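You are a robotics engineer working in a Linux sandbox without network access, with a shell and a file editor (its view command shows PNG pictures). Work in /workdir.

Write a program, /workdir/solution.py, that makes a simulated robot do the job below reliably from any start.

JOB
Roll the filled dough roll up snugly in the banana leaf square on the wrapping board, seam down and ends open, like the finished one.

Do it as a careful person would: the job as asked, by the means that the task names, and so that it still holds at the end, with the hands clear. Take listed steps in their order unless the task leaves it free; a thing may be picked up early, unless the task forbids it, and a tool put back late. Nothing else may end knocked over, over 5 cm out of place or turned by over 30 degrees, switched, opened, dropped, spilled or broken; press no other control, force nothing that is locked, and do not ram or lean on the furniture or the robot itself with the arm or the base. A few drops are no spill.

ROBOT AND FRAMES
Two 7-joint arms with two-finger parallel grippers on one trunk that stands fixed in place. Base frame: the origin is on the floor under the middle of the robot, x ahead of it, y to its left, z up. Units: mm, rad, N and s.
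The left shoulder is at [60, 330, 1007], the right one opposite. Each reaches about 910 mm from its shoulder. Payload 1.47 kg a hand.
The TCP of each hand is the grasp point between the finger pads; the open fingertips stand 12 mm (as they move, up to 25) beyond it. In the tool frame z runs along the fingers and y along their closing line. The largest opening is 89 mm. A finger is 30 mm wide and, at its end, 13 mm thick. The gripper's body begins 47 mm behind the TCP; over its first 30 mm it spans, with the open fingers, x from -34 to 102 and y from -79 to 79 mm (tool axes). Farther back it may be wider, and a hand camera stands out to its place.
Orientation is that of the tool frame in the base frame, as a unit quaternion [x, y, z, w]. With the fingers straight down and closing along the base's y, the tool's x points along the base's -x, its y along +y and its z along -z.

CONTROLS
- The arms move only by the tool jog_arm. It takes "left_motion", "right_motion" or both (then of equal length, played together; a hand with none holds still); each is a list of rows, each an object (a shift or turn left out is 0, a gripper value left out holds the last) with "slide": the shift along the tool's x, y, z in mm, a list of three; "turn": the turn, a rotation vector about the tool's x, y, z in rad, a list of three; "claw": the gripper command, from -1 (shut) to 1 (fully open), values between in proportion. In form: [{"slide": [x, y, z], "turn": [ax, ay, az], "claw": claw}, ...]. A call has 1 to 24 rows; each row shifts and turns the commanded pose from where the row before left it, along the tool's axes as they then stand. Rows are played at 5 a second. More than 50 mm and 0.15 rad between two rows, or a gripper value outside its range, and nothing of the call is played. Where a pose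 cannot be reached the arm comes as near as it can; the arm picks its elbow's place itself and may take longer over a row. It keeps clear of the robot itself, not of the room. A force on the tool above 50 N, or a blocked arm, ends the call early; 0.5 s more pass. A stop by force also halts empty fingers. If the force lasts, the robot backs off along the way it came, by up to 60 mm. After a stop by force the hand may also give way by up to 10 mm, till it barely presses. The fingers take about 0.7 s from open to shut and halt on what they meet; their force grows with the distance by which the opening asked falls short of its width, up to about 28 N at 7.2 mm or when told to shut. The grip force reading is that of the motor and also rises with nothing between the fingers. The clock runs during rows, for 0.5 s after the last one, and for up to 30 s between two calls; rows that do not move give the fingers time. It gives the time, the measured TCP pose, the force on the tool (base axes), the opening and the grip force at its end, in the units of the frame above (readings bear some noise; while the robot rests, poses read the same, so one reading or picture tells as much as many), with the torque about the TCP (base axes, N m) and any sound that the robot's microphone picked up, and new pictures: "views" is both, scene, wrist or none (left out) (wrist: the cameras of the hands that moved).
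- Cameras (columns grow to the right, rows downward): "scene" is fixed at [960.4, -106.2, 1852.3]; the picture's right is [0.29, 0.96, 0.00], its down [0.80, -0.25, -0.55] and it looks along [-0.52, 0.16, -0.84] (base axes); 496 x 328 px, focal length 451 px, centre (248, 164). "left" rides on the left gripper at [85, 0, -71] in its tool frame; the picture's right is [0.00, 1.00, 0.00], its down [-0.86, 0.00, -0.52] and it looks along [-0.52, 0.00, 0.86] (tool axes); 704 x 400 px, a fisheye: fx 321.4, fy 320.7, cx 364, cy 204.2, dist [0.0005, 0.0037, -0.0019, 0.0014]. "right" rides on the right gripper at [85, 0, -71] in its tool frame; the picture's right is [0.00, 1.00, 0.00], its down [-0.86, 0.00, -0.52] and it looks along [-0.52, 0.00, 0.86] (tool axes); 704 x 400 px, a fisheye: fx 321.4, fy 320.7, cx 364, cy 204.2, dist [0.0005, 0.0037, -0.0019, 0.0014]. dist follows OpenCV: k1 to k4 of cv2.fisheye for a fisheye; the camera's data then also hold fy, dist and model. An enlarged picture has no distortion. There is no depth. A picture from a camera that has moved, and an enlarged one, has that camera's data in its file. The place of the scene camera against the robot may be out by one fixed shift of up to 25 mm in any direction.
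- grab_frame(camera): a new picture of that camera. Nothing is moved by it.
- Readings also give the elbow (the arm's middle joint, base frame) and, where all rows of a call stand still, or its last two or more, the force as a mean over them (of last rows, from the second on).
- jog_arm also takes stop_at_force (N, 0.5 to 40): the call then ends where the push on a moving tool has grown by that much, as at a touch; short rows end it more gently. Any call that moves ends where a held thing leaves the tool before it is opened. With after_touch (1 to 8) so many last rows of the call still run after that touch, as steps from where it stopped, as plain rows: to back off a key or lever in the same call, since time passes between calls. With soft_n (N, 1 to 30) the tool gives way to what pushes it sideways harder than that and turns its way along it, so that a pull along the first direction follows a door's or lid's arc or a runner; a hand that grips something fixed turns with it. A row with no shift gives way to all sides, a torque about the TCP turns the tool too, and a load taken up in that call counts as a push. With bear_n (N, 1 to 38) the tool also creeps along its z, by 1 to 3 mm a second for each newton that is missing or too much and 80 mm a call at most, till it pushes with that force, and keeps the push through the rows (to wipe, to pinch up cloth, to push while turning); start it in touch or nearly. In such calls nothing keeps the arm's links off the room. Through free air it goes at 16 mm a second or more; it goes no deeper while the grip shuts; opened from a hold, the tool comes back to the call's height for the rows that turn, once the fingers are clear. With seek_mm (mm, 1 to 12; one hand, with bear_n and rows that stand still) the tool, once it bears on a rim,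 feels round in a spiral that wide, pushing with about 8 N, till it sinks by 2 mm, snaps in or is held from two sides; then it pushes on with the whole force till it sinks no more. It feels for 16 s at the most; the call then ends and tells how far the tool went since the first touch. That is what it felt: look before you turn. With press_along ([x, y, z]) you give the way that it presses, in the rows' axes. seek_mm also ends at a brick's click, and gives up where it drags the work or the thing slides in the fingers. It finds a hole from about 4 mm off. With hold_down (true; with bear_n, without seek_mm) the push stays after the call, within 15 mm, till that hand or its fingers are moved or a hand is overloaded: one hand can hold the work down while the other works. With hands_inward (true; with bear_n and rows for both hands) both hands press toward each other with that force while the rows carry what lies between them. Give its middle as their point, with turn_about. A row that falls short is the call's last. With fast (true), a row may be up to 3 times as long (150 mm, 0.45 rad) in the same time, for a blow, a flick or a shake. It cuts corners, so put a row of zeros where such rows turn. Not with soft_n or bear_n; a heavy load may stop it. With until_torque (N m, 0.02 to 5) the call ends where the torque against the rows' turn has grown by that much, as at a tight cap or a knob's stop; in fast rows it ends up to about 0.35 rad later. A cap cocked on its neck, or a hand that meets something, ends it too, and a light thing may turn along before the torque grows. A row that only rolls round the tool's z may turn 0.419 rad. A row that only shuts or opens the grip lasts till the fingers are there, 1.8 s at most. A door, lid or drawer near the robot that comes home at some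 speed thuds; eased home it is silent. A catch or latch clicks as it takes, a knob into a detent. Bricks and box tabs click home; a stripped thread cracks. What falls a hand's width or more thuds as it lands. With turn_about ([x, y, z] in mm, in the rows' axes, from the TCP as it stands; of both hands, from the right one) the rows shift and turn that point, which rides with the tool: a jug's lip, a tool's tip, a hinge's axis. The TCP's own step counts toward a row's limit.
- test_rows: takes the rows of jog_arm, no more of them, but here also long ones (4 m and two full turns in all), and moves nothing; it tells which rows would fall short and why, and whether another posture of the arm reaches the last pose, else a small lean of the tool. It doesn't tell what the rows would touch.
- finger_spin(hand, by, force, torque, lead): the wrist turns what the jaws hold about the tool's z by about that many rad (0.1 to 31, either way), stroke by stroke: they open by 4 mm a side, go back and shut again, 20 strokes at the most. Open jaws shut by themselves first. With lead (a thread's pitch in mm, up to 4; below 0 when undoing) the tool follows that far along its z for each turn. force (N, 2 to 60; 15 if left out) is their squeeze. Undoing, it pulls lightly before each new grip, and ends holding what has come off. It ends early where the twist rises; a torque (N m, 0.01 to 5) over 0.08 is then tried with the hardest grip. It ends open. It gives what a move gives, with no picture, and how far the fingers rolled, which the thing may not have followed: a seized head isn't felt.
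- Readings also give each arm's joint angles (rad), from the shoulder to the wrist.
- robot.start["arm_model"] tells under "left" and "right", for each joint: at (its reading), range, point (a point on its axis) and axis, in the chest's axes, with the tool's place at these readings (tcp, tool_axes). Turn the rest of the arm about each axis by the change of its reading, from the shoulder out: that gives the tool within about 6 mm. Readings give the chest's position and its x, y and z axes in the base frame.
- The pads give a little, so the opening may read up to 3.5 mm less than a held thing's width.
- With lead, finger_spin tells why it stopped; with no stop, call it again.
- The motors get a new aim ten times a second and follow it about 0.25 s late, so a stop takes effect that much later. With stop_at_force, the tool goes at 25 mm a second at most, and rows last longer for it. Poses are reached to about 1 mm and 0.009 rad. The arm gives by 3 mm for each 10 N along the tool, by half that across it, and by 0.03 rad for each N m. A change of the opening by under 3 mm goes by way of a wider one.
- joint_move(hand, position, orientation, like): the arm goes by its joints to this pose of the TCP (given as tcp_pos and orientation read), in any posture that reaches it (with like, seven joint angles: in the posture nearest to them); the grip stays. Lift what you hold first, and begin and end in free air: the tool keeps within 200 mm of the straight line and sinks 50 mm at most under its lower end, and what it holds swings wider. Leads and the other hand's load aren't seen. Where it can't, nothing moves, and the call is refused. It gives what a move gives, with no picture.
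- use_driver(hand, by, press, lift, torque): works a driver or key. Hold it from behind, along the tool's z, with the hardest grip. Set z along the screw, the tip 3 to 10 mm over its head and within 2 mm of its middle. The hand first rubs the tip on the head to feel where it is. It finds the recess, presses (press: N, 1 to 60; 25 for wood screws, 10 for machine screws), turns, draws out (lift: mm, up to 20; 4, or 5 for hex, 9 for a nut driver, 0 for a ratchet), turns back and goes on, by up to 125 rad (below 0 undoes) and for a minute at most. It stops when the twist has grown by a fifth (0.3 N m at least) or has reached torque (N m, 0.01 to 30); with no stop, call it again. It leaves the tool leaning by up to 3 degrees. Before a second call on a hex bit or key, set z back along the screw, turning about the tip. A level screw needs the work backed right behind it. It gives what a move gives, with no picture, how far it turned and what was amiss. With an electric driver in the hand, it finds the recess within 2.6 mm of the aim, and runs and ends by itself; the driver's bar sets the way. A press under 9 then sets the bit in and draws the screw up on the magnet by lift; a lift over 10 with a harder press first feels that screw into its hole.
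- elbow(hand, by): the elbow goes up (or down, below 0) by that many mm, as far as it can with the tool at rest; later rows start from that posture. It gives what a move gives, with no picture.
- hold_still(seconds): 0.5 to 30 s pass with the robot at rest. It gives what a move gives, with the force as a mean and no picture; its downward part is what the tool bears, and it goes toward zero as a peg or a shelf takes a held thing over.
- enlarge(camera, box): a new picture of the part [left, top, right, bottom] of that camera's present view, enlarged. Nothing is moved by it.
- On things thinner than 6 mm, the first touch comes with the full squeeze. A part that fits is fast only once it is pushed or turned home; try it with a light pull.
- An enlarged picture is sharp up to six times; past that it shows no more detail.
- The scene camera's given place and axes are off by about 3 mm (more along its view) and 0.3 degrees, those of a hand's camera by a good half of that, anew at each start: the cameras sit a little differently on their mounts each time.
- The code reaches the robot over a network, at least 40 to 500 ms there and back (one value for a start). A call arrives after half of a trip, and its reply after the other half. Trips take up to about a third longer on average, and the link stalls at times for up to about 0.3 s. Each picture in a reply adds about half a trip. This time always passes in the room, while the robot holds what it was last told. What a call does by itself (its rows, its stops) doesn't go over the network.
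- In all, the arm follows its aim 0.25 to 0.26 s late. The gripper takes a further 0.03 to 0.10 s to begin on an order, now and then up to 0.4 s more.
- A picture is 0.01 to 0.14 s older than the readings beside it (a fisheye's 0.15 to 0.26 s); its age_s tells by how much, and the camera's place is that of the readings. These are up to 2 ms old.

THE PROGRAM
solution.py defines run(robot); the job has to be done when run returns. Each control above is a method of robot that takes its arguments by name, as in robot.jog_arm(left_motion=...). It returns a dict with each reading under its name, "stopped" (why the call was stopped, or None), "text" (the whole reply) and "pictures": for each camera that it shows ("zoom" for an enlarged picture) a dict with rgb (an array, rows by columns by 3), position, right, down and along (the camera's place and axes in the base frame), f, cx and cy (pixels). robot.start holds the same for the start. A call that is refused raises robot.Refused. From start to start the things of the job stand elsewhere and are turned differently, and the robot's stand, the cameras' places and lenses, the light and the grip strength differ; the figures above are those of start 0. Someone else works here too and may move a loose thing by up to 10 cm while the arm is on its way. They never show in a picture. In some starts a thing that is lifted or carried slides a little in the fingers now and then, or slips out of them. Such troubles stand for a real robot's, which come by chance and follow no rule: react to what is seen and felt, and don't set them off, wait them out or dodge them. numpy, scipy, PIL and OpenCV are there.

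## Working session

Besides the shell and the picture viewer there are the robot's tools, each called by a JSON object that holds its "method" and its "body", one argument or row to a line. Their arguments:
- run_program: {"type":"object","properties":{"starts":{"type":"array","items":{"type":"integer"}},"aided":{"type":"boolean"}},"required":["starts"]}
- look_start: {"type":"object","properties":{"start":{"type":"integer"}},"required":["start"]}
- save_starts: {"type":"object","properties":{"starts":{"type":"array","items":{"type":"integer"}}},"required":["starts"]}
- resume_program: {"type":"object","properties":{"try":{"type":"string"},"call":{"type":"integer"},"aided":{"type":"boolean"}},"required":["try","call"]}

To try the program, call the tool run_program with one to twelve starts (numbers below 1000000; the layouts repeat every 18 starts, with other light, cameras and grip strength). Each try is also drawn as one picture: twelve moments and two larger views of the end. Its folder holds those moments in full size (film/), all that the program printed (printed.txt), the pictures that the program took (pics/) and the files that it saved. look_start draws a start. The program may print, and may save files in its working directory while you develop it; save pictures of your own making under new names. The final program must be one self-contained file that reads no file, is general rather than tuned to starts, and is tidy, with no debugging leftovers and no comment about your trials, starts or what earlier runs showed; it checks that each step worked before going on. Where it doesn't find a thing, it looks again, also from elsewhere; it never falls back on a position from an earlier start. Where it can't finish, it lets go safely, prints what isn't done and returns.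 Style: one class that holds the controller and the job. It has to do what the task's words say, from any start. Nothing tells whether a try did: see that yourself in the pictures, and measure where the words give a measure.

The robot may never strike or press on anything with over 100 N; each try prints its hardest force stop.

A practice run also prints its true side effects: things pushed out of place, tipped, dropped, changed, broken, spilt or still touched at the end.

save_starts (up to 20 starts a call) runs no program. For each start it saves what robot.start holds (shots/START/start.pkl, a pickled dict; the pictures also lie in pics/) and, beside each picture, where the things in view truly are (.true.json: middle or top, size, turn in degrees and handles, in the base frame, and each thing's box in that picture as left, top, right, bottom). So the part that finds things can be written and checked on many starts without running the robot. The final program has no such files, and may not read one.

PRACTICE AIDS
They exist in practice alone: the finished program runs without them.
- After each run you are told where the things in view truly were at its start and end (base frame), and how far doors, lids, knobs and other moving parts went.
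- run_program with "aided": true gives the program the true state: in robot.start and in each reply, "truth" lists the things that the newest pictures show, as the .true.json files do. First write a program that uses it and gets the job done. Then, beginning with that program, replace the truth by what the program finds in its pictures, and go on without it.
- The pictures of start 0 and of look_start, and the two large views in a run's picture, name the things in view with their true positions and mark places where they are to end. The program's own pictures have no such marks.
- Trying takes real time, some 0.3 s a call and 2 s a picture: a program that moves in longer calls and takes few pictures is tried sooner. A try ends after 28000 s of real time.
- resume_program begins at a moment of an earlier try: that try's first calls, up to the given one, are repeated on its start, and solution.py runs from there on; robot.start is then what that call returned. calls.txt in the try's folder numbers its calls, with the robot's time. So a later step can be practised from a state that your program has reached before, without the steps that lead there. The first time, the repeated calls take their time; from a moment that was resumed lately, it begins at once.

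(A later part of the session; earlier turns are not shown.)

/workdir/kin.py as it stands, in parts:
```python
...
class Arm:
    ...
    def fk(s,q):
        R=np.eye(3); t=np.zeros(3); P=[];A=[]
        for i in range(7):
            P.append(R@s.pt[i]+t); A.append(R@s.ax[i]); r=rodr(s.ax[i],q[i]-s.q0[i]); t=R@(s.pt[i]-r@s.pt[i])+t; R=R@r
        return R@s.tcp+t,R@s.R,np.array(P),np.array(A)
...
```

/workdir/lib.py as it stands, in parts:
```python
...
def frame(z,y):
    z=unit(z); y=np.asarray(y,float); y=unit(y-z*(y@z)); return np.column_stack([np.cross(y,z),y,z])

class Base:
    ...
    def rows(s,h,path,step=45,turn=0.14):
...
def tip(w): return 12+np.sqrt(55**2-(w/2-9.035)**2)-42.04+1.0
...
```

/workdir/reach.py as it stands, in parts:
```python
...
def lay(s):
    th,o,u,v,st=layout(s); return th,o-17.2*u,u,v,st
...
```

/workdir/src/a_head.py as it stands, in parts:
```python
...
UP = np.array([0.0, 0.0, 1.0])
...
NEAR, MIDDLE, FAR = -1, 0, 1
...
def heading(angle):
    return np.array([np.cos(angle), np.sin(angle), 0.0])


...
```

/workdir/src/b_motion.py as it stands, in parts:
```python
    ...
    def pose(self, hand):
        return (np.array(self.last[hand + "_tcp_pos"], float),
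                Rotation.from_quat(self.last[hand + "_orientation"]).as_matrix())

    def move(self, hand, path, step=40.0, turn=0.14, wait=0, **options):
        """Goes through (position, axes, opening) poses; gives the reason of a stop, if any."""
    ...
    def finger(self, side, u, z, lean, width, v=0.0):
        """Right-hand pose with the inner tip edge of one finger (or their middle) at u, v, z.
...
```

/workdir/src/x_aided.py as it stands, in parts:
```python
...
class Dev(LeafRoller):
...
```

```bash
cd /workdir; for r in 024 025 027; do echo == $r; awk '/^def run\(robot\)/{f=1} f' runs/${r}_*/solution.py | cut -c1-260; head -3 runs/${r}_*/calls.txt >/dev/null; done; ls runs/024* runs/027* | tr '\n' ' '
```

```text
== 024
def run(robot):
    b=Exp(robot); b.resume(C17); h='right'; c=52; F=dict(flip=True)
    def S(t,a=35,rad=65,z=15): b.snap(t,a=a,rad=rad,z=z); b.rep()
    M=lambda t: multi(b,t)
    b.cmd[h]=CP(b,52,5.5,0,24,flip=True)[:2]; watch=b.cmd['left']; jw=b.last['left_joint angles']
    S('start')
    play(b,[(c+12,5.5,0,24),(c+16,5.5,0,40),(c+17,6,0,70),(c+18,19,0,70),(c+12,23,0,70,1),(c+2,21.5,0,70),(c-4,19.5,0,70,1)],1,S,'a',**F)
    q=holdpose(b,c+8,130,100)
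    b.go('left',[(b.cmd['left'][0]+[0,0,100],b.cmd['left'][1],-1)],quiet=True)
    b.jm('left',q[0],q[1])
    b.go('left',[holdpose(b,c+8,28,35)],step=15,quiet=True); b.fix('left'); b.go('left',[holdpose(b,c+8,28,19)],step=4,wait=1); M('hold')
    b.go(h,[b.FP(c-4,60,0,70,1,**F)],step=10,quiet=True); M('free')
    b.go(h,[b.FP(-52,60,-20,80,-1,**F),b.FP(-50,10,-55,80,-1,**F),b.FP(-48,-8.5,-55,80,-1,**F)],step=20,quiet=True); b.fix(h)
    pts=[(-48,-8.5,-55,80),(-23,-8.5,-55,80),(-21,3,-55,80),(c-40,9,-55,80,1),(c-27,15,-45,80),(c-15,22,-30,80,1)]
    play(b,pts,-1,M,'b',**F)
    b.go('left',[holdpose(b,c+8,30,24),holdpose(b,c+8,90,45)],step=8,quiet=True); b.go('left',[q],step=20,quiet=True)
    b.jm('left',watch[0]+[0,0,100],watch[1],like=jw); b.go('left',[watch+(1,)],step=25,wait=3,views='wrist',quiet=True); b.eyecam=b.last['pictures']['left']; S('left')
    pts=[(c-15,22,-30,80),(c-2,23,-15,70,1),(c+8,20.5,-15,70,1),(c+8,20.5,-15,10,1)]
    play(b,pts,-1,S,'c',**F)
    pts=[other(pts[-1],-1),(c+18,21,0,10),(c+18,21,0,46,1),(c+19,15,0,46),(c+17.5,10,0,46),(c+14.5,5.5,0,42,1),(c+14,5.5,0,31),(c+12.5,5.5,0,25,1)]
    play(b,pts,1,S,'d',**F)
== 025
def run(robot):
    b=Exp(robot); b.resume(C17); h='right'; c=52; F=dict(flip=True)
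    def S(t,a=c,rad=55,z=20): b.snap(t,a=a,rad=rad,z=z); b.rep()
    M=lambda t: multi(b,t)
    b.cmd[h]=b.FP(c-4,19.5,0,70,1,**F)[:2]
    q=holdpose(b,c+14,130,100)
    b.jm('left',q[0],q[1])
    b.go('left',[holdpose(b,c+14,28,35)],step=15,quiet=True); b.fix('left'); b.go('left',[holdpose(b,c+14,28,17.5)],step=4,wait=1)
    b.go(h,[b.FP(c-4,60,0,70,1,**F)],step=10,quiet=True); M('free')
    b.go(h,[b.FP(-52,60,-20,80,-1,**F),b.FP(-50,10,-55,80,-1,**F),b.FP(-48,-8.5,-55,80,-1,**F)],step=20,quiet=True); b.fix(h)
    pts=[(-48,-8.5,-55,80),(-23,-8.5,-55,80),(-21,3,-55,80),(c-57,8,-55,80),(c-45,28,-45,80),(c-28,37,-30,80,1),(c-12,37,-20,80,1),(c-4,33,-20,80,1)]
    play(b,pts,-1,M,'b',**F)
    b.go('left',[holdpose(b,c+22,34,22),holdpose(b,c+40,90,45)],step=8,quiet=True); b.go('left',[q],step=20,quiet=True)
    towatch(b,c); S('left')
    pts=[(c-4,33,-20,80),(c+4,27,-15,80,1),(c+12,21,-15,80,1),(c+12,21,-15,8,1)]
    play(b,pts,-1,S,'c',**F)
    pts=[other(pts[-1],-1),(c+19,20.5,0,8),(c+19,20.5,0,50,1),(c+19,15,0,50),(c+17.5,10,0,50),(c+14.5,5.5,0,46,1),(c+14,5.5,0,31),(c+12.5,5.5,0,25,1)]
    play(b,pts,1,S,'d',**F)
== 027
def run(robot):
    b=Exp(robot); b.resume(C17); h='right'; c=56.5; F=dict(flip=True)
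    def S(t,a=c,rad=50,z=18): b.snap(t,a=a,rad=rad,z=z); b.rep()
    b.cmd[h]=b.FP(52.5+16,17,-15,80,-1,v=-4,**F)[:2]
    b.go(h,[b.FP(52.5+15,19,-15,80,-1,v=-4,**F)],quiet=True)
    q=holdpose(b,c,130,100); JH=(0.2,-0.06,0.22,2.918,-0.457,-0.787,1.728)
    def pin(a,v,z):
        b.go('left',[holdpose(b,a,v,38)],step=15,quiet=True); b.fix('left'); b.go('left',[holdpose(b,a,v,z)],step=4,wait=1)
    b.go('left',[(b.cmd['left'][0]+[0,0,100],b.cmd['left'][1],-1)],quiet=True)
    b.jm('left',q[0],q[1],like=JH); pin(c,28,18)
    b.go(h,[b.FP(52.5+15,40,-15,80,-1,v=-4,**F),b.FP(c+20,40,0,50,1,v=-4,**F)],step=10,quiet=True); b.fix(h); multi(b,'pinned')
    play(b,[(c+20,40,0,50),(c+20,17,0,50),(c+17.5,10,0,50),(c+14.5,5.5,0,46),(c+14,5.5,0,31),(c+12.5,5.5,0,25)],1,None,'d',v=-4,**F)
    b.go('left',[holdpose(b,c,32,26),holdpose(b,c,90,50)],step=8,quiet=True); b.go('left',[q],step=20,quiet=True)
    towatch(b,10); S('clamp')
    P=lambda a,z:CP(b,a,z,0,25,v=-4,**F)
    b.go(h,[P(c,20),P(20,36)],step=5,wait=1); S('up',25,55)
    b.go(h,[P(-55,36)],step=8,wait=1); S('back',-40,55)
    b.go(h,[P(-55,9)],step=4,wait=1); S('low',-35,55,5)
    b.go(h,[P(-30,9)],step=3,wait=1); S('t1',-25,50,5)
    b.go(h,[P(-15,9)],step=3,wait=1); S('t2',-15,50,5)
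    b.go(h,[P(20,8)],step=3,wait=1); S('t3',20,50,10)
    b.go(h,[P(40,8),P(43,5.5)],step=3,wait=1); S('set',43,45,12)
    b.go(h,[CP(b,43,5.5,0,44,v=-4,**F)],wait=3); S('open',43,45,12)
    b.go(h,[CP(b,43,70,0,44,v=-4,**F)],step=8); b.r.hold_still(seconds=3); S('end',43,45,12); multi(b,'end')
runs/024_start17: calls.txt film film.png pics printed.txt s00_start.png s01_a4.png s02_a6.png s03_hold_sc.png s04_hold_l.png s05_free_sc.png s06_free_l.png s07_b3_sc.png s08_b3_l.png s09_b5_sc.png s10_b5_l.png s11_left.png s12_c1.png s13_c2.png s14_c3.png s15_d2.png s16_d5.png s17_d7.png solution.py  runs/027_start17: calls.txt film film.png pics printed.txt s00_pinned_sc.png s01_pinned_l.png s02_clamp.png s03_up.png s04_back.png s05_low.png s06_t1.png s07_t2.png s08_t3.png s09_set.png s10_open.png s11_end.png s12_end_sc.png s13_end_l.png solution.py 
```

```bash
cd /workdir; awk '/^def run\(robot\)/{f=1} f' runs/026_*/solution.py | cut -c1-260; cat > km.py <<'E'
import sys,glob,pickle,os
from PIL import Image,ImageDraw
run=sys.argv[1]; pat=sys.argv[2] if len(sys.argv)>2 else 'k*.pkl'; cols=int(sys.argv[3]) if len(sys.argv)>3 else 3; w=int(sys.argv[4]) if len(sys.argv)>4 else 520
fs=sorted(sum([glob.glob(r+'/'+p) for r in glob.glob(run) for p in pat.split(',')],[])); ims=[]
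for f in fs:
    i=Image.fromarray(pickle.load(open(f,'rb'))['pic']['rgb']); i=i.resize((w,int(i.height*w/i.width)),Image.LANCZOS); ImageDraw.Draw(i).text((3,3),f.split('runs/')[-1][:-4],fill=(255,0,255)); ims.append(i)
h=max(i.height for i in ims); rows=(len(ims)+cols-1)//cols
M=Image.new('RGB',(w*cols,h*rows))
for k,i in enumerate(ims): M.paste(i,((k%cols)*w,(k//cols)*h))
M.save('/workdir/m.png'); print(len(ims))
E
python3 km.py runs/035_start0 'k0[5-9]*,k1[0-6]*' 3 520
```

```text
def run(robot):
    b=Exp(robot); b.resume(C17); h='right'; c=52.5; F=dict(flip=True)
    def S(t,a=c,rad=50,z=18): b.snap(t,a=a,rad=rad,z=z); b.rep()
    M=lambda t: multi(b,t)
    b.cmd[h]=b.FP(52-4,19.5,0,70,1,**F)[:2]
    q=holdpose(b,c+12,130,100); JH=(0.2,-0.06,0.22,2.918,-0.457,-0.787,1.728)
    def pin(a,v,z):
        b.go('left',[holdpose(b,a,v,38)],step=15,quiet=True); b.fix('left'); b.go('left',[holdpose(b,a,v,z)],step=4,wait=1)
    b.jm('left',q[0],q[1],like=JH); pin(c+11,26,17.5)
    b.go(h,[b.FP(c-4,60,0,70,1,**F)],step=10,quiet=True); b.rep()
    b.go(h,[b.FP(-52,60,-20,80,-1,**F),b.FP(-50,10,-55,80,-1,**F),b.FP(-48,-8.5,-55,80,-1,**F)],step=20,quiet=True); b.fix(h)
    pts=[(-48,-8.5,-55,80),(-23,-8.5,-55,80),(-21,3,-55,80),(c-47,8,-55,80),(c-37,21,-45,80),(c-24,29,-30,80,1),(c-14,30,-20,80),(c-7,28,-20,80,1)]
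    play(b,pts,-1,M,'b',v=-4,**F)
    b.go('left',[holdpose(b,c+20,32,22),holdpose(b,c+40,90,45)],step=8,quiet=True); b.go('left',[q],step=20,quiet=True)
    towatch(b,c); S('left')
    pts=[(c-7,28,-20,80),(c+2,25,-15,80,1),(c+10,20.5,-15,80,1),(c+16,17,-15,80,1)]
    play(b,pts,-1,S,'c',v=-4,**F)
12
```

View /workdir/m.png

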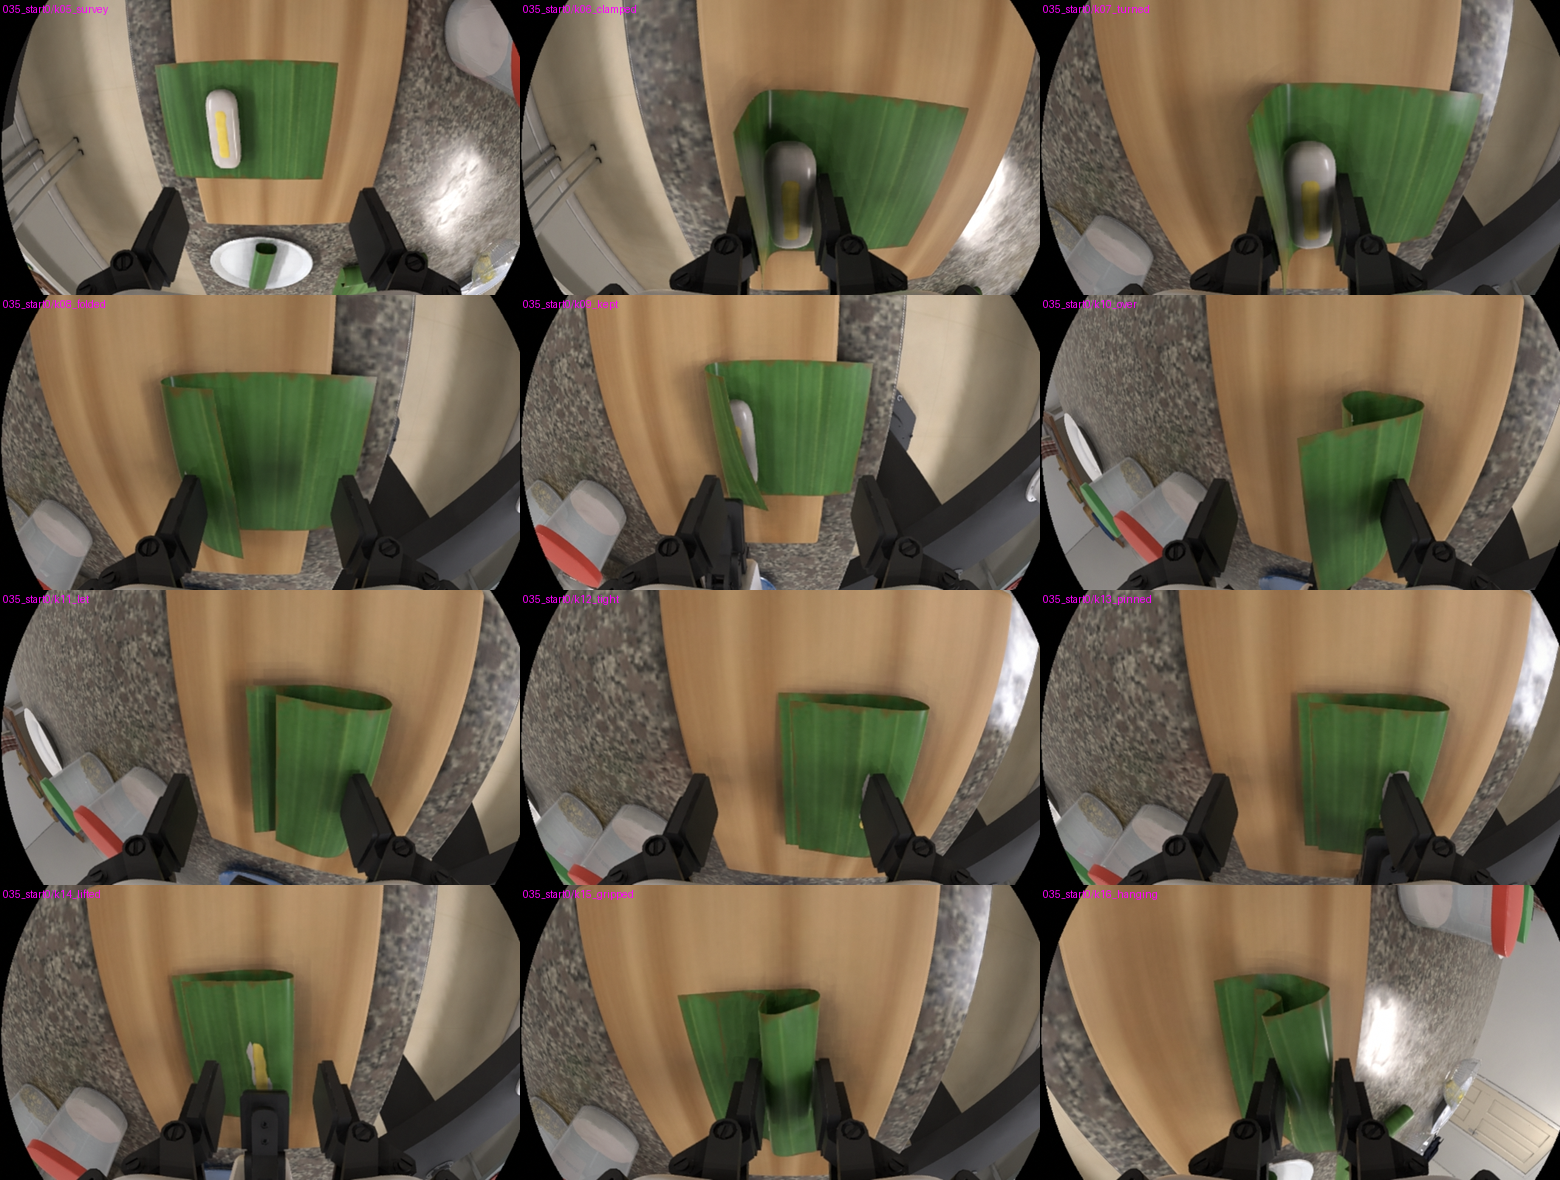

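```bash
cd /workdir; cat kin.py; echo; cat reach.py | head -60; python3 -c "
import pickle,numpy as np
d=pickle.load(open('shots/8/start.pkl','rb'))
for j in d['arm_model']['right']['joints'] if 'joints' in d['arm_model']['right'] else d['arm_model']['right']: print(j)
"
```

```text
import numpy as np, pickle, json
from scipy.spatial.transform import Rotation as Rot
from lib import frame,unit,UP,tip
def rodr(a,t):
    K=np.array([[0,-a[2],a[1]],[a[2],0,-a[0]],[-a[1],a[0],0]]); return np.eye(3)+np.sin(t)*K+(1-np.cos(t))*K@K
class Arm:
    def __init__(s,st,h):
        m=st['arm_model'][h]; s.q0=np.array(m['at']); s.rng=np.array(m['range']); c=np.array(st['chest position'])
        s.pt=np.array(m['point'])+c; s.ax=np.array([unit(a) for a in m['axis']]); s.tcp=np.array(m['tcp'])+c; s.R=np.array(m['tool_axes']).T
    def fk(s,q):
        R=np.eye(3); t=np.zeros(3); P=[];A=[]
        for i in range(7):
            P.append(R@s.pt[i]+t); A.append(R@s.ax[i]); r=rodr(s.ax[i],q[i]-s.q0[i]); t=R@(s.pt[i]-r@s.pt[i])+t; R=R@r
        return R@s.tcp+t,R@s.R,np.array(P),np.array(A)
    def ik(s,p,R,q=None,n=80):
        q=(s.q0 if q is None else q).copy()
        for _ in range(n):
            x,X,P,A=s.fk(q); e=np.r_[p-x,200*Rot.from_matrix(R@X.T).as_rotvec()]
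            if np.linalg.norm(e)<.3: break
            J=np.vstack([np.cross(A,x-P).T,200*A.T]); d=J.T@np.linalg.solve(J@J.T+100*np.eye(6),e)
            q=q+d*min(1,.3/np.abs(d).max()); q[:6]=np.clip(q[:6],s.rng[:6,0],s.rng[:6,1])
        return q,np.linalg.norm(e)
def layout(s):
    th={}
    for c in ['scene','left','right']:
        for t in json.load(open(f'shots/{s}/pics/000_{c}.true.json'))['things']: th[t['name']]=t
    c=np.array(th['banana leaf square']['corners']); u=max([c[1]-c[0],c[2]-c[1]],key=np.linalg.norm); u=unit(u)*np.sign(u[0])
    return th,c.mean(0)-75*u,u,np.cross(UP,u),pickle.load(open(f'shots/{s}/start.pkl','rb'))
if __name__=='__main__':
    for s in range(18):
        th,o,u,v,st=layout(s); out='%2d '%s
        for h in ('right','left'):
            a=Arm(st,h)
            for psi in ((0,) if h=='right' else (0,25)):
              for uu in (0,50,90):
                ok=[]
                for sg in (1,-1):
                    q=None; last=None
                    for t in ([-30,-25,-20,-15,-10,-5]+list(range(0,65,5)) if sg>0 else range(0,-65,-5)):
                        T=Rot.from_rotvec(v*np.radians(t)).as_matrix()@Rot.from_rotvec(-u*np.radians(psi)).as_matrix()
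                        R=T@frame(-UP,u); q,e=a.ik(o+uu*u+UP*10-R[:,2]*25,R,q)
                        if e<1 and q[3]>0.55: last=t
                        elif last is not None: break
                    ok.append(last)
                out+=' %s%d/%d:%s..%s'%(h[0],psi,uu,ok[1],ok[0])
              out+=' |'
        print(out, 'tub',np.round([(np.array(th['starch tub lid']['centre'])-o)@x for x in (u,v)]))

import numpy as np,json,glob,pickle
from kin import *
def lay(s):
    th,o,u,v,st=layout(s); return th,o-17.2*u,u,v,st
def hold(o,u,v,a,vv,z,lam=60,az=0):
    l=np.radians(lam); A=Rot.from_rotvec(UP*np.radians(az)).as_matrix(); w=A@v
    zz=-np.sin(l)*w-np.cos(l)*UP; y=-np.cos(l)*w+np.sin(l)*UP
    return o+a*u+vv*v+z*UP+7*y-zz*tip(0),frame(zz,y)
if __name__=='__main__':
  JH=np.array((0.2,-0.06,0.22,2.918,-0.457,-0.787,1.728)); JW=np.array((0.134,-0.492,0.185,2.883,-1.185,-0.487,-2.215))
  for s in range(18):
    th,o,u,v,st=lay(s); a=Arm(st,'left')
    L=lambda n:('%s(%d,%d)'%(n.split()[0][:5],(np.array(th[n]['centre'])-o)@u,(np.array(th[n]['centre'])-o)@v))
    print(s,'o',o[:2].round(),'yaw',round(np.degrees(np.arctan2(u[1],u[0]))),' '.join(L(n) for n in th if 'lid' not in n and 'board' not in n and 'leaf sq' not in n))
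    for lam in (60,50):
      for vv,z in ((14,18),(130,100)):
        p,R=hold(o,u,v,75,vv,z,lam); q,e=a.ik(p,R,JH.copy(),300); print('    lam',lam,vv,np.round(q,2),round(e,1))
at
range
point
axis
slides
tcp
tool_axes
```

View /workdir/runs/035_start8/film.png

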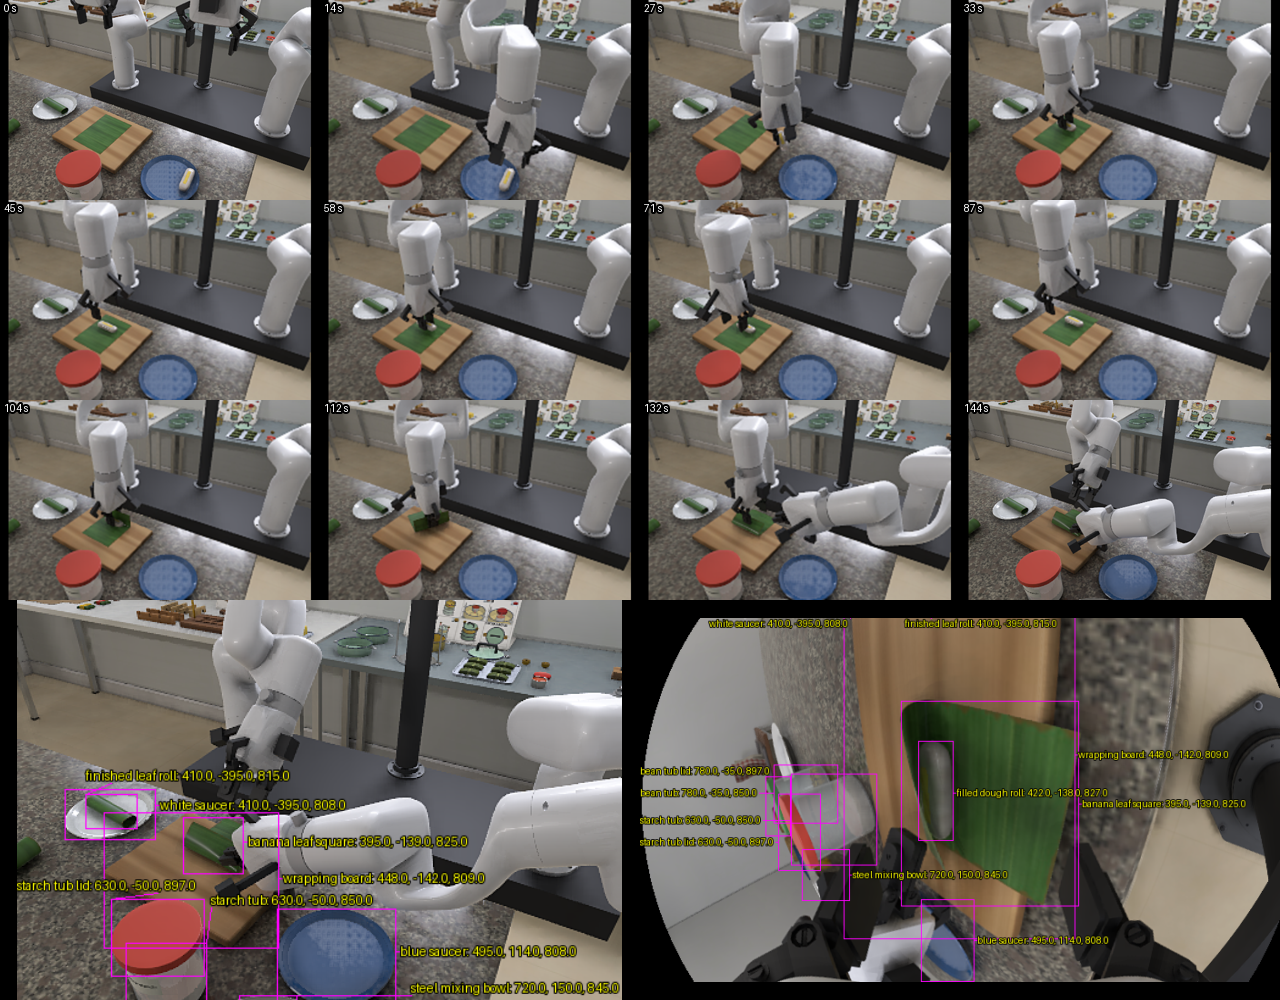

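```bash
cd /workdir; tail -8 runs/035_start8/calls.txt; cat > t1.py <<'E'
def run(robot):
    import json
    d=Dev(robot); d.yaw=np.radians(-4); d.origin=np.array([448,-142,818.])-95*heading(d.yaw); d.turned=True
    print(d.last['right_joint angles'], d.last['right_elbow'], robot.start['arm_model']['right']['range'] if 'arm_model' in robot.start else '')
    def test(path):
        position,axes=d.pose('right'); rows=[]
        for goal,ga,w in path:
            tw=Rotation.from_matrix(axes.T@ga).as_rotvec(); rows.append(dict(slide=(axes.T@(goal-position)).tolist(),turn=tw.tolist())); position,axes=goal,ga
        r=robot.test_rows(right_motion=rows); print(r['text'][:600])
    for lean in (55,50,45,40):
        test([d.finger(NEAR,-35,60,20,80,-10),d.finger(NEAR,-33,10,lean,80,-10),d.finger(NEAR,-31,-8.5,lean,80,-10)])
    d.move('right',[d.finger(NEAR,-35,60,20,80,-10),d.finger(NEAR,-33,10,55,80,-10)],step=20); print(d.last['text'])
    for by in (60,-120):
        r=robot.elbow(hand='right',by=by); d.last=r; print(r['right_joint angles'],r['right_elbow'])
        test([d.finger(NEAR,-33,10,55,80,-10),d.finger(NEAR,-31,-8.5,55,80,-10)])
E
cat src/a_head.py src/b_motion.py src/d_job.py src/x_aided.py t1.py > solution.py
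```

```text
72 134.2 s jog_arm
73 135.5 s jog_arm
74 136.8 s jog_arm
75 139.1 s jog_arm
76 140.8 s jog_arm
77 141.2 s grab_frame
78 143.7 s jog_arm
79 144.1 s grab_frame
```

{"method": "resume_program", "body": {
  "try": "runs/035_start8",
  "call": 77,
  "aided": true
}}

```text
start 8: the program ran to its end; ended at 143 s after 9 calls; force stops 0; side effects: leaf square is still touched; picture: runs/036_start8/film.png
truly, at the start (base frame, mm): banana leaf square middle [445.0, -141.0, 818.0]; filled dough roll middle [481.0, 163.0, 813.0], turned -176.0 degrees; wrapping board middle [448.0, -142.0, 809.0], turned -94.0 degrees; blue saucer middle [494.0, 120.0, 808.0], turned 111.0 degrees; finished leaf roll middle [410.0, -395.0, 815.0], turned -98.0 degrees; white saucer middle [410.0, -395.0, 808.0], turned 90.0 degrees; starch tub lid middle [630.0, -50.0, 897.0], turned 90.0 degrees; starch tub middle [630.0, -50.0, 850.0], turned 90.0 degrees
truly, at the end (base frame, mm): banana leaf square middle [395.0, -141.0, 825.0]; filled dough roll middle [422.0, -138.0, 827.0], turned 86.0 degrees; wrapping board middle [448.0, -142.0, 809.0], turned -94.0 degrees; starch tub middle [630.0, -50.0, 850.0], turned 90.0 degrees; starch tub lid middle [630.0, -50.0, 897.0], turned 90.0 degrees; blue saucer middle [496.0, 115.0, 808.0], turned 112.0 degrees; finished leaf roll middle [410.0, -395.0, 815.0], turned -98.0 degrees; white saucer middle [410.0, -395.0, 808.0], turned 90.0 degrees; bean tub middle [780.0, -35.0, 850.0], turned 90.0 degrees; bean tub lid middle [780.0, -35.0, 897.0], turned 90.0 degrees; steel mixing bowl middle [720.0, 150.0, 845.0], turned 90.0 degrees
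[0.674, -0.22, -0.127, 2.482, -0.042, 0.876, 2.215] [55.2, -343.5, 1303.1] [[-3.05433, 3.05433], [-2.02458, 2.05949], [-3.05433, 3.05433], [-0.05236, 3.15905], [-3.05433, 3.05433], [-1.65806, 3.10669], [-3.05433, 3.05433]]
right hand would fall short: row 2, 3 (row 2: the arm would meet the robot's body; short by 15.0 mm and 0.227 rad; another posture of the arm reaches the last pose)
right hand would fall short: row 2, 3 (row 2: the arm would meet the robot's body; short by 11.0 mm and 0.14 rad; another posture of the arm reaches the last pose)
right hand would fall short: row 2, 3 (row 2: the arm would meet the robot's body; short by 6.0 mm and 0.07 rad; another posture of the arm reaches the last pose)
right hand would fall short: row 3 (row 3: the arm would meet the robot's body; short by 17.0 mm and 0.0 rad; another posture of the arm reaches the last pose)
clock: 139.9
left_tcp_pos: [439.2, -83.8, 855.7]
left_orientation: [0.865, -0.03, -0.017, 0.5]
left_ft_force: [0.0, 0.0, -0.2]
left_moment: [0.01, -0.01, 0.01]
left_grip_width: 0.1
left_gripper_force: 22.7
left_joint angles: [-0.656, 1.216, 1.244, 2.293, -0.571, 0.086, 0.602]
left_elbow: [315.4, 460.3, 1091.6]
right_tcp_pos: [335.6, -144.2, 883.1]
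right_orientation: [-0.637, 0.68, -0.266, 0.248]
right_ft_force: [-1.3, -0.4, -0.2]
right_moment: [-0.01, 0.02, -0.01]
right_grip_width: 79.6
right_gripper_force: 0.0
right_joint angles: [0.218, -0.717, 0.644, 3.047, -0.656, 0.26, 3.074]
right_elbow: [-104.2, -334.3, 1256.7]
right hand out of reach, approached as far as the arm can: row 7 (row 7: the arm would meet the robot's body; short by 6.0 mm and 0.087 rad)
right joints allow a turn about the tool's z of: [0.0, -6.283]
chest position: [0.2, -0.1, 1007.0]
chest axes: [[1.0, 0.0, 0.0], [0.0, 1.0, 0.0001], [0.0, -0.0001, 1.0]]
[0.22, -0.717, 0.644, 3.046, -0.654, 0.262, 3.074] [-104.2, -334.3, 1256.7]
right hand would fall short: row 1, 2 (row 1: the arm would meet the robot's body; short by 15.0 mm and 0.209 rad; another posture of the arm reaches the last pose)
[0.22, -0.717, 0.644, 3.046, -0.654, 0.262, 3.074] [-104.2, -334.3, 1256.7]
right hand would fall short: row 1, 2 (row 1: the arm would meet the robot's body; short by 15.0 mm and 0.209 rad; another posture of the arm reaches the last pose)
```

```bash
cd /workdir; cat > post.py <<'E'
import numpy as np
from kin import *
from reach import lay
def fing(o,u,v,side,a,z,lean,w,vv,flip):
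    l=np.radians(lean); al=u*np.sin(l)-UP*np.cos(l); ac=u*np.cos(l)+UP*np.sin(l)
    return o+a*u+vv*v+z*UP-side*ac*w/2-al*tip(w),frame(al,-ac if flip else ac)
def ikfix(a,p,R,q,j,n=200):
    q=q.copy(); free=[i for i in range(7) if i!=j]
    for _ in range(n):
        x,X,P,A=a.fk(q); e=np.r_[p-x,200*Rot.from_matrix(R@X.T).as_rotvec()]
        if np.linalg.norm(e)<.3: break
        J=np.vstack([np.cross(A,x-P).T,200*A.T])[:,free]; d=J.T@np.linalg.solve(J@J.T+30*np.eye(6),e)
        q[free]+=d*min(1,.3/np.abs(d).max())
    return q,np.linalg.norm(e),P
if __name__=='__main__':
  for s in (8,10,0):
    th,o,u,v,st=lay(s); a=Arm(st,'right'); print(s,o.round(),np.degrees(np.arctan2(u[1],u[0])).round())
    for vv in (-15,45):
      p,R=fing(o,u,v,-1,-31,-8.5,55,80,vv,True)
      for j3 in (-2,-1.5,-1,-.6,-.3,0,.3,.6,1,1.5,2):
        q=np.array([.6-j3,-.3,j3,2.9,-.3,.3,2.6]); q,e,P=ikfix(a,p,R,q,2)
        if e<1: print('  v',vv,q.round(2),'elbow',P[3].round(),'wrist',P[5].round())
E
python3 post.py
```

```text
8 [ 353. -135.  818.] -4.0
  v -15 [ 3.01  0.9  -2.    3.05 -1.16  0.04  3.83] elbow [-147. -255. 1207.] wrist [ 152. -196. 1033.]
  v -15 [ 2.25 -1.61 -1.5   3.11 -2.35  2.16  3.56] elbow [ 284. -526. 1000.] wrist [ 142. -206. 1019.]
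  v -15 [ 1.96 -0.72 -1.    3.03 -1.83  1.35  3.95] elbow [ 166. -473. 1246.] wrist [ 156. -190. 1038.]
  v -15 [ 1.57 -0.48 -0.6   3.01 -1.73  1.04  4.01] elbow [  90. -428. 1287.] wrist [ 158. -186. 1041.]
  v -15 [ 1.27 -0.42 -0.3   3.01 -1.69  0.9   4.03] elbow [  54. -404. 1295.] wrist [ 159. -185. 1041.]
  v -15 [ 0.97 -0.4   0.    3.   -1.66  0.79  4.05] elbow [  24. -384. 1297.] wrist [ 159. -184. 1042.]
  v -15 [ 0.67 -0.41  0.3   3.   -1.63  0.67  4.06] elbow [  -6. -363. 1295.] wrist [ 160. -184. 1043.]
  v -15 [ 0.37 -0.48  0.6   3.   -1.59  0.54  4.06] elbow [ -40. -337. 1287.] wrist [ 160. -183. 1043.]
  v -15 [-0.02 -0.71  1.    3.01 -1.45  0.23  4.03] elbow [-109. -282. 1247.] wrist [ 159. -185. 1042.]
  v -15 [-0.09 -0.96  1.5   3.16  0.05 -0.03  3.01] elbow [-172. -257. 1179.] wrist [ 118. -210.  985.]
  v -15 [-1.06  0.9   2.    3.04 -1.89  1.53  3.9 ] elbow [ 208. -495. 1206.] wrist [ 155. -192. 1036.]
  v 45 [ 3.08  0.46 -2.    2.83 -1.38  0.46  4.03] elbow [ -48. -276. 1279.] wrist [ 163. -126. 1041.]
  v 45 [ 2.59 -1.65 -1.5   2.91 -2.32  2.3   3.64] elbow [ 337. -438.  988.] wrist [ 149. -143. 1023.]
  v 45 [ 2.12 -0.35 -1.    2.82 -1.66  1.13  4.06] elbow [ 136. -370. 1292.] wrist [ 164. -124. 1043.]
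  v 45 [ 1.71 -0.23 -0.6   2.82 -1.61  0.98  4.07] elbow [  93. -349. 1302.] wrist [ 164. -123. 1043.]
  v 45 [ 1.41 -0.19 -0.3   2.82 -1.59  0.91  4.08] elbow [  74. -340. 1304.] wrist [ 164. -123. 1043.]
  v 45 [ 1.11 -0.19  0.    2.82 -1.57  0.86  4.08] elbow [  59. -332. 1305.] wrist [ 164. -123. 1043.]
  v 45 [ 0.8  -0.2   0.3   2.82 -1.55  0.8   4.07] elbow [  44. -325. 1304.] wrist [ 164. -123. 1043.]
  v 45 [ 0.5  -0.23  0.6   2.82 -1.52  0.74  4.07] elbow [  25. -315. 1302.] wrist [ 164. -123. 1043.]
  v 45 [ 0.09 -0.35  1.    2.82 -1.45  0.58  4.05] elbow [ -17. -293. 1292.] wrist [ 164. -124. 1042.]
  v 45 [-0.21 -0.93  1.5   2.96 -0.27  0.06  3.25] elbow [-156. -229. 1185.] wrist [ 132. -151. 1000.]
  v 45 [-0.87  0.46  2.    2.82 -1.7   1.25  4.05] elbow [ 168. -383. 1279.] wrist [ 164. -124. 1042.]
10 [ 346. -124.  818.] -16.0
  v -15 [ 3.17  0.56 -2.    2.9  -0.98  0.55  3.87] elbow [ -78. -286. 1267.] wrist [ 139. -138. 1035.]
  v -15 [ 2.67 -1.87 -1.5   2.93 -2.36  2.67  3.73] elbow [ 334. -412.  924.] wrist [ 133. -143. 1028.]
  v -15 [ 2.17 -0.41 -1.    2.84 -1.49  1.31  4.14] elbow [ 148. -381. 1287.] wrist [ 151. -125. 1045.]
  v -15 [ 1.76 -0.27 -0.6   2.85 -1.41  1.13  4.12] elbow [  96. -361. 1301.] wrist [ 150. -127. 1045.]
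  v -15 [ 1.46 -0.23 -0.3   2.85 -1.38  1.05  4.1 ] elbow [  73. -351. 1304.] wrist [ 150. -127. 1044.]
  v -15 [ 1.16 -0.23  0.    2.85 -1.34  0.99  4.09] elbow [  54. -343. 1304.] wrist [ 149. -128. 1044.]
  v -15 [ 0.85 -0.24  0.3   2.86 -1.31  0.92  4.07] elbow [  35. -335. 1303.] wrist [ 148. -129. 1043.]
  v -15 [ 0.55 -0.28  0.6   2.86 -1.26  0.84  4.05] elbow [  11. -325. 1301.] wrist [ 147. -130. 1042.]
  v -15 [ 0.16 -0.43  1.    2.88 -1.12  0.66  3.96] elbow [ -43. -302. 1285.] wrist [ 144. -134. 1039.]
  v -15 [-0.09 -0.95  1.5   2.98 -0.05  0.32  3.23] elbow [-170. -257. 1181.] wrist [ 110. -149.  999.]
  v -15 [-0.82  0.54  2.    2.84 -1.54  1.44  4.14] elbow [ 185. -394. 1270.] wrist [ 151. -125. 1046.]
  v 45 [ 3.18  0.09 -2.    2.66 -1.27  0.93  4.06] elbow [  54. -283. 1301.] wrist [ 165.  -72. 1043.]
  v 45 [ 2.86 -1.94 -1.5   2.75 -2.56  2.7   3.6 ] elbow [ 338. -357.  904.] wrist [ 144.  -89. 1021.]
  v 45 [ 2.19 -0.06 -1.    2.65 -1.34  1.05  4.09] elbow [  90. -297. 1301.] wrist [ 166.  -70. 1044.]
  v 45 [ 1.79 -0.04 -0.6   2.65 -1.33  1.02  4.09] elbow [  82. -294. 1302.] wrist [ 166.  -71. 1044.]
  v 45 [ 1.49 -0.04 -0.3   2.65 -1.32  1.01  4.08] elbow [  79. -292. 1302.] wrist [ 166.  -71. 1044.]
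  v 45 [ 1.18 -0.04  0.    2.65 -1.32  1.    4.08] elbow [  76. -291. 1302.] wrist [ 166.  -71. 1044.]
  v 45 [ 0.88 -0.04  0.3   2.65 -1.31  0.99  4.08] elbow [  73. -290. 1302.] wrist [ 166.  -71. 1043.]
  v 45 [ 0.58 -0.04  0.6   2.66 -1.3   0.98  4.08] elbow [  69. -289. 1302.] wrist [ 165.  -71. 1043.]
  v 45 [ 0.18 -0.07  1.    2.66 -1.28  0.95  4.07] elbow [  60. -285. 1301.] wrist [ 165.  -71. 1043.]
  v 45 [-0.31 -0.67  1.5   2.73 -0.7   0.46  3.69] elbow [ -94. -225. 1239.] wrist [ 148.  -87. 1026.]
  v 45 [-0.81  0.08  2.    2.65 -1.35  1.07  4.1 ] elbow [  96. -299. 1301.] wrist [ 166.  -70. 1044.]
0 [532. -45. 818.] 46.0
  v -15 [ 2.46 -0.75 -2.    2.58  0.12 -0.64  0.69] elbow [ 258. -428. 1206.] wrist [ 325. -194.  954.]
  v -15 [ 2.36 -1.63 -1.5   2.43  0.8  -1.07 -0.54] elbow [ 304. -499.  992.] wrist [ 355. -153. 1025.]
  v -15 [ 1.14  0.75 -1.    2.41 -0.81 -1.14  2.31] elbow [ 193. -148. 1202.] wrist [ 400. -274.  947.]
  v -15 [ 0.79  0.52 -0.6   2.46 -0.77 -0.95  2.02] elbow [ 210. -220. 1240.] wrist [ 382. -266.  937.]
  v -15 [ 0.52  0.45 -0.3   2.49 -0.71 -0.86  1.86] elbow [ 218. -257. 1249.] wrist [ 373. -260.  934.]
  v -15 [ 0.25  0.43  0.    2.51 -0.64 -0.79  1.72] elbow [ 224. -289. 1252.] wrist [ 364. -253.  932.]
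  v -15 [ 0.17  0.21  0.3   2.32 -3.82  0.38  5.11] elbow [ 165. -296. 1283.] wrist [ 393. -166. 1051.]
  v -15 [-0.13  0.24  0.6   2.3  -3.77  0.33  5.  ] elbow [ 176. -315. 1281.] wrist [ 400. -170. 1053.]
  v -15 [-0.54  0.4   1.    2.26 -3.57  0.23  4.65] elbow [ 202. -364. 1266.] wrist [ 420. -187. 1055.]
  v -15 [-0.8   1.28  1.5   2.49  0.7  -0.85 -0.18] elbow [ 294. -495. 1087.] wrist [ 338. -157. 1004.]
  v -15 [-1.55 -0.42  2.    2.4  -3.94  0.66  5.55] elbow [ 104. -190. 1266.] wrist [ 366. -155. 1035.]
  v 45 [ 2.64 -0.72 -2.    2.63  0.24 -0.78  0.72] elbow [ 267. -389. 1212.] wrist [ 282. -154.  952.]
  v 45 [ 1.6   1.52 -1.5   2.41 -0.59 -1.55  3.05] elbow [ 103.  -36. 1018.] wrist [ 395. -229.  988.]
  v 45 [ 1.33  0.68 -1.    2.53 -0.66 -1.06  2.26] elbow [ 152. -140. 1217.] wrist [ 354. -231.  945.]
  v 45 [ 0.99  0.47 -0.6   2.58 -0.56 -0.92  1.95] elbow [ 179. -204. 1249.] wrist [ 335. -222.  935.]
  v 45 [ 0.72  0.41 -0.3   2.6  -0.48 -0.87  1.78] elbow [ 192. -235. 1257.] wrist [ 325. -215.  932.]
  v 45 [ 0.6   0.16  0.    2.37 -3.59  0.37  5.02] elbow [ 141. -274. 1288.] wrist [ 356. -127. 1053.]
  v 45 [ 0.3   0.17  0.3   2.36 -3.55  0.35  4.94] elbow [ 150. -286. 1287.] wrist [ 361. -131. 1054.]
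  v 45 [-0.01  0.2   0.6   2.35 -3.49  0.33  4.83] elbow [ 161. -302. 1286.] wrist [ 367. -136. 1055.]
  v 45 [-0.44  0.32  1.    2.33 -3.32  0.29  4.51] elbow [ 187. -341. 1276.] wrist [ 384. -153. 1054.]
  v 45 [-0.64  1.34  1.5   2.54  0.65 -1.04 -0.08] elbow [ 320. -460. 1071.] wrist [ 292. -117.  998.]
  v 45 [-1.38 -0.35  2.    2.42 -3.76  0.53  5.45] elbow [  84. -201. 1274.] wrist [ 329. -114. 1039.]
```

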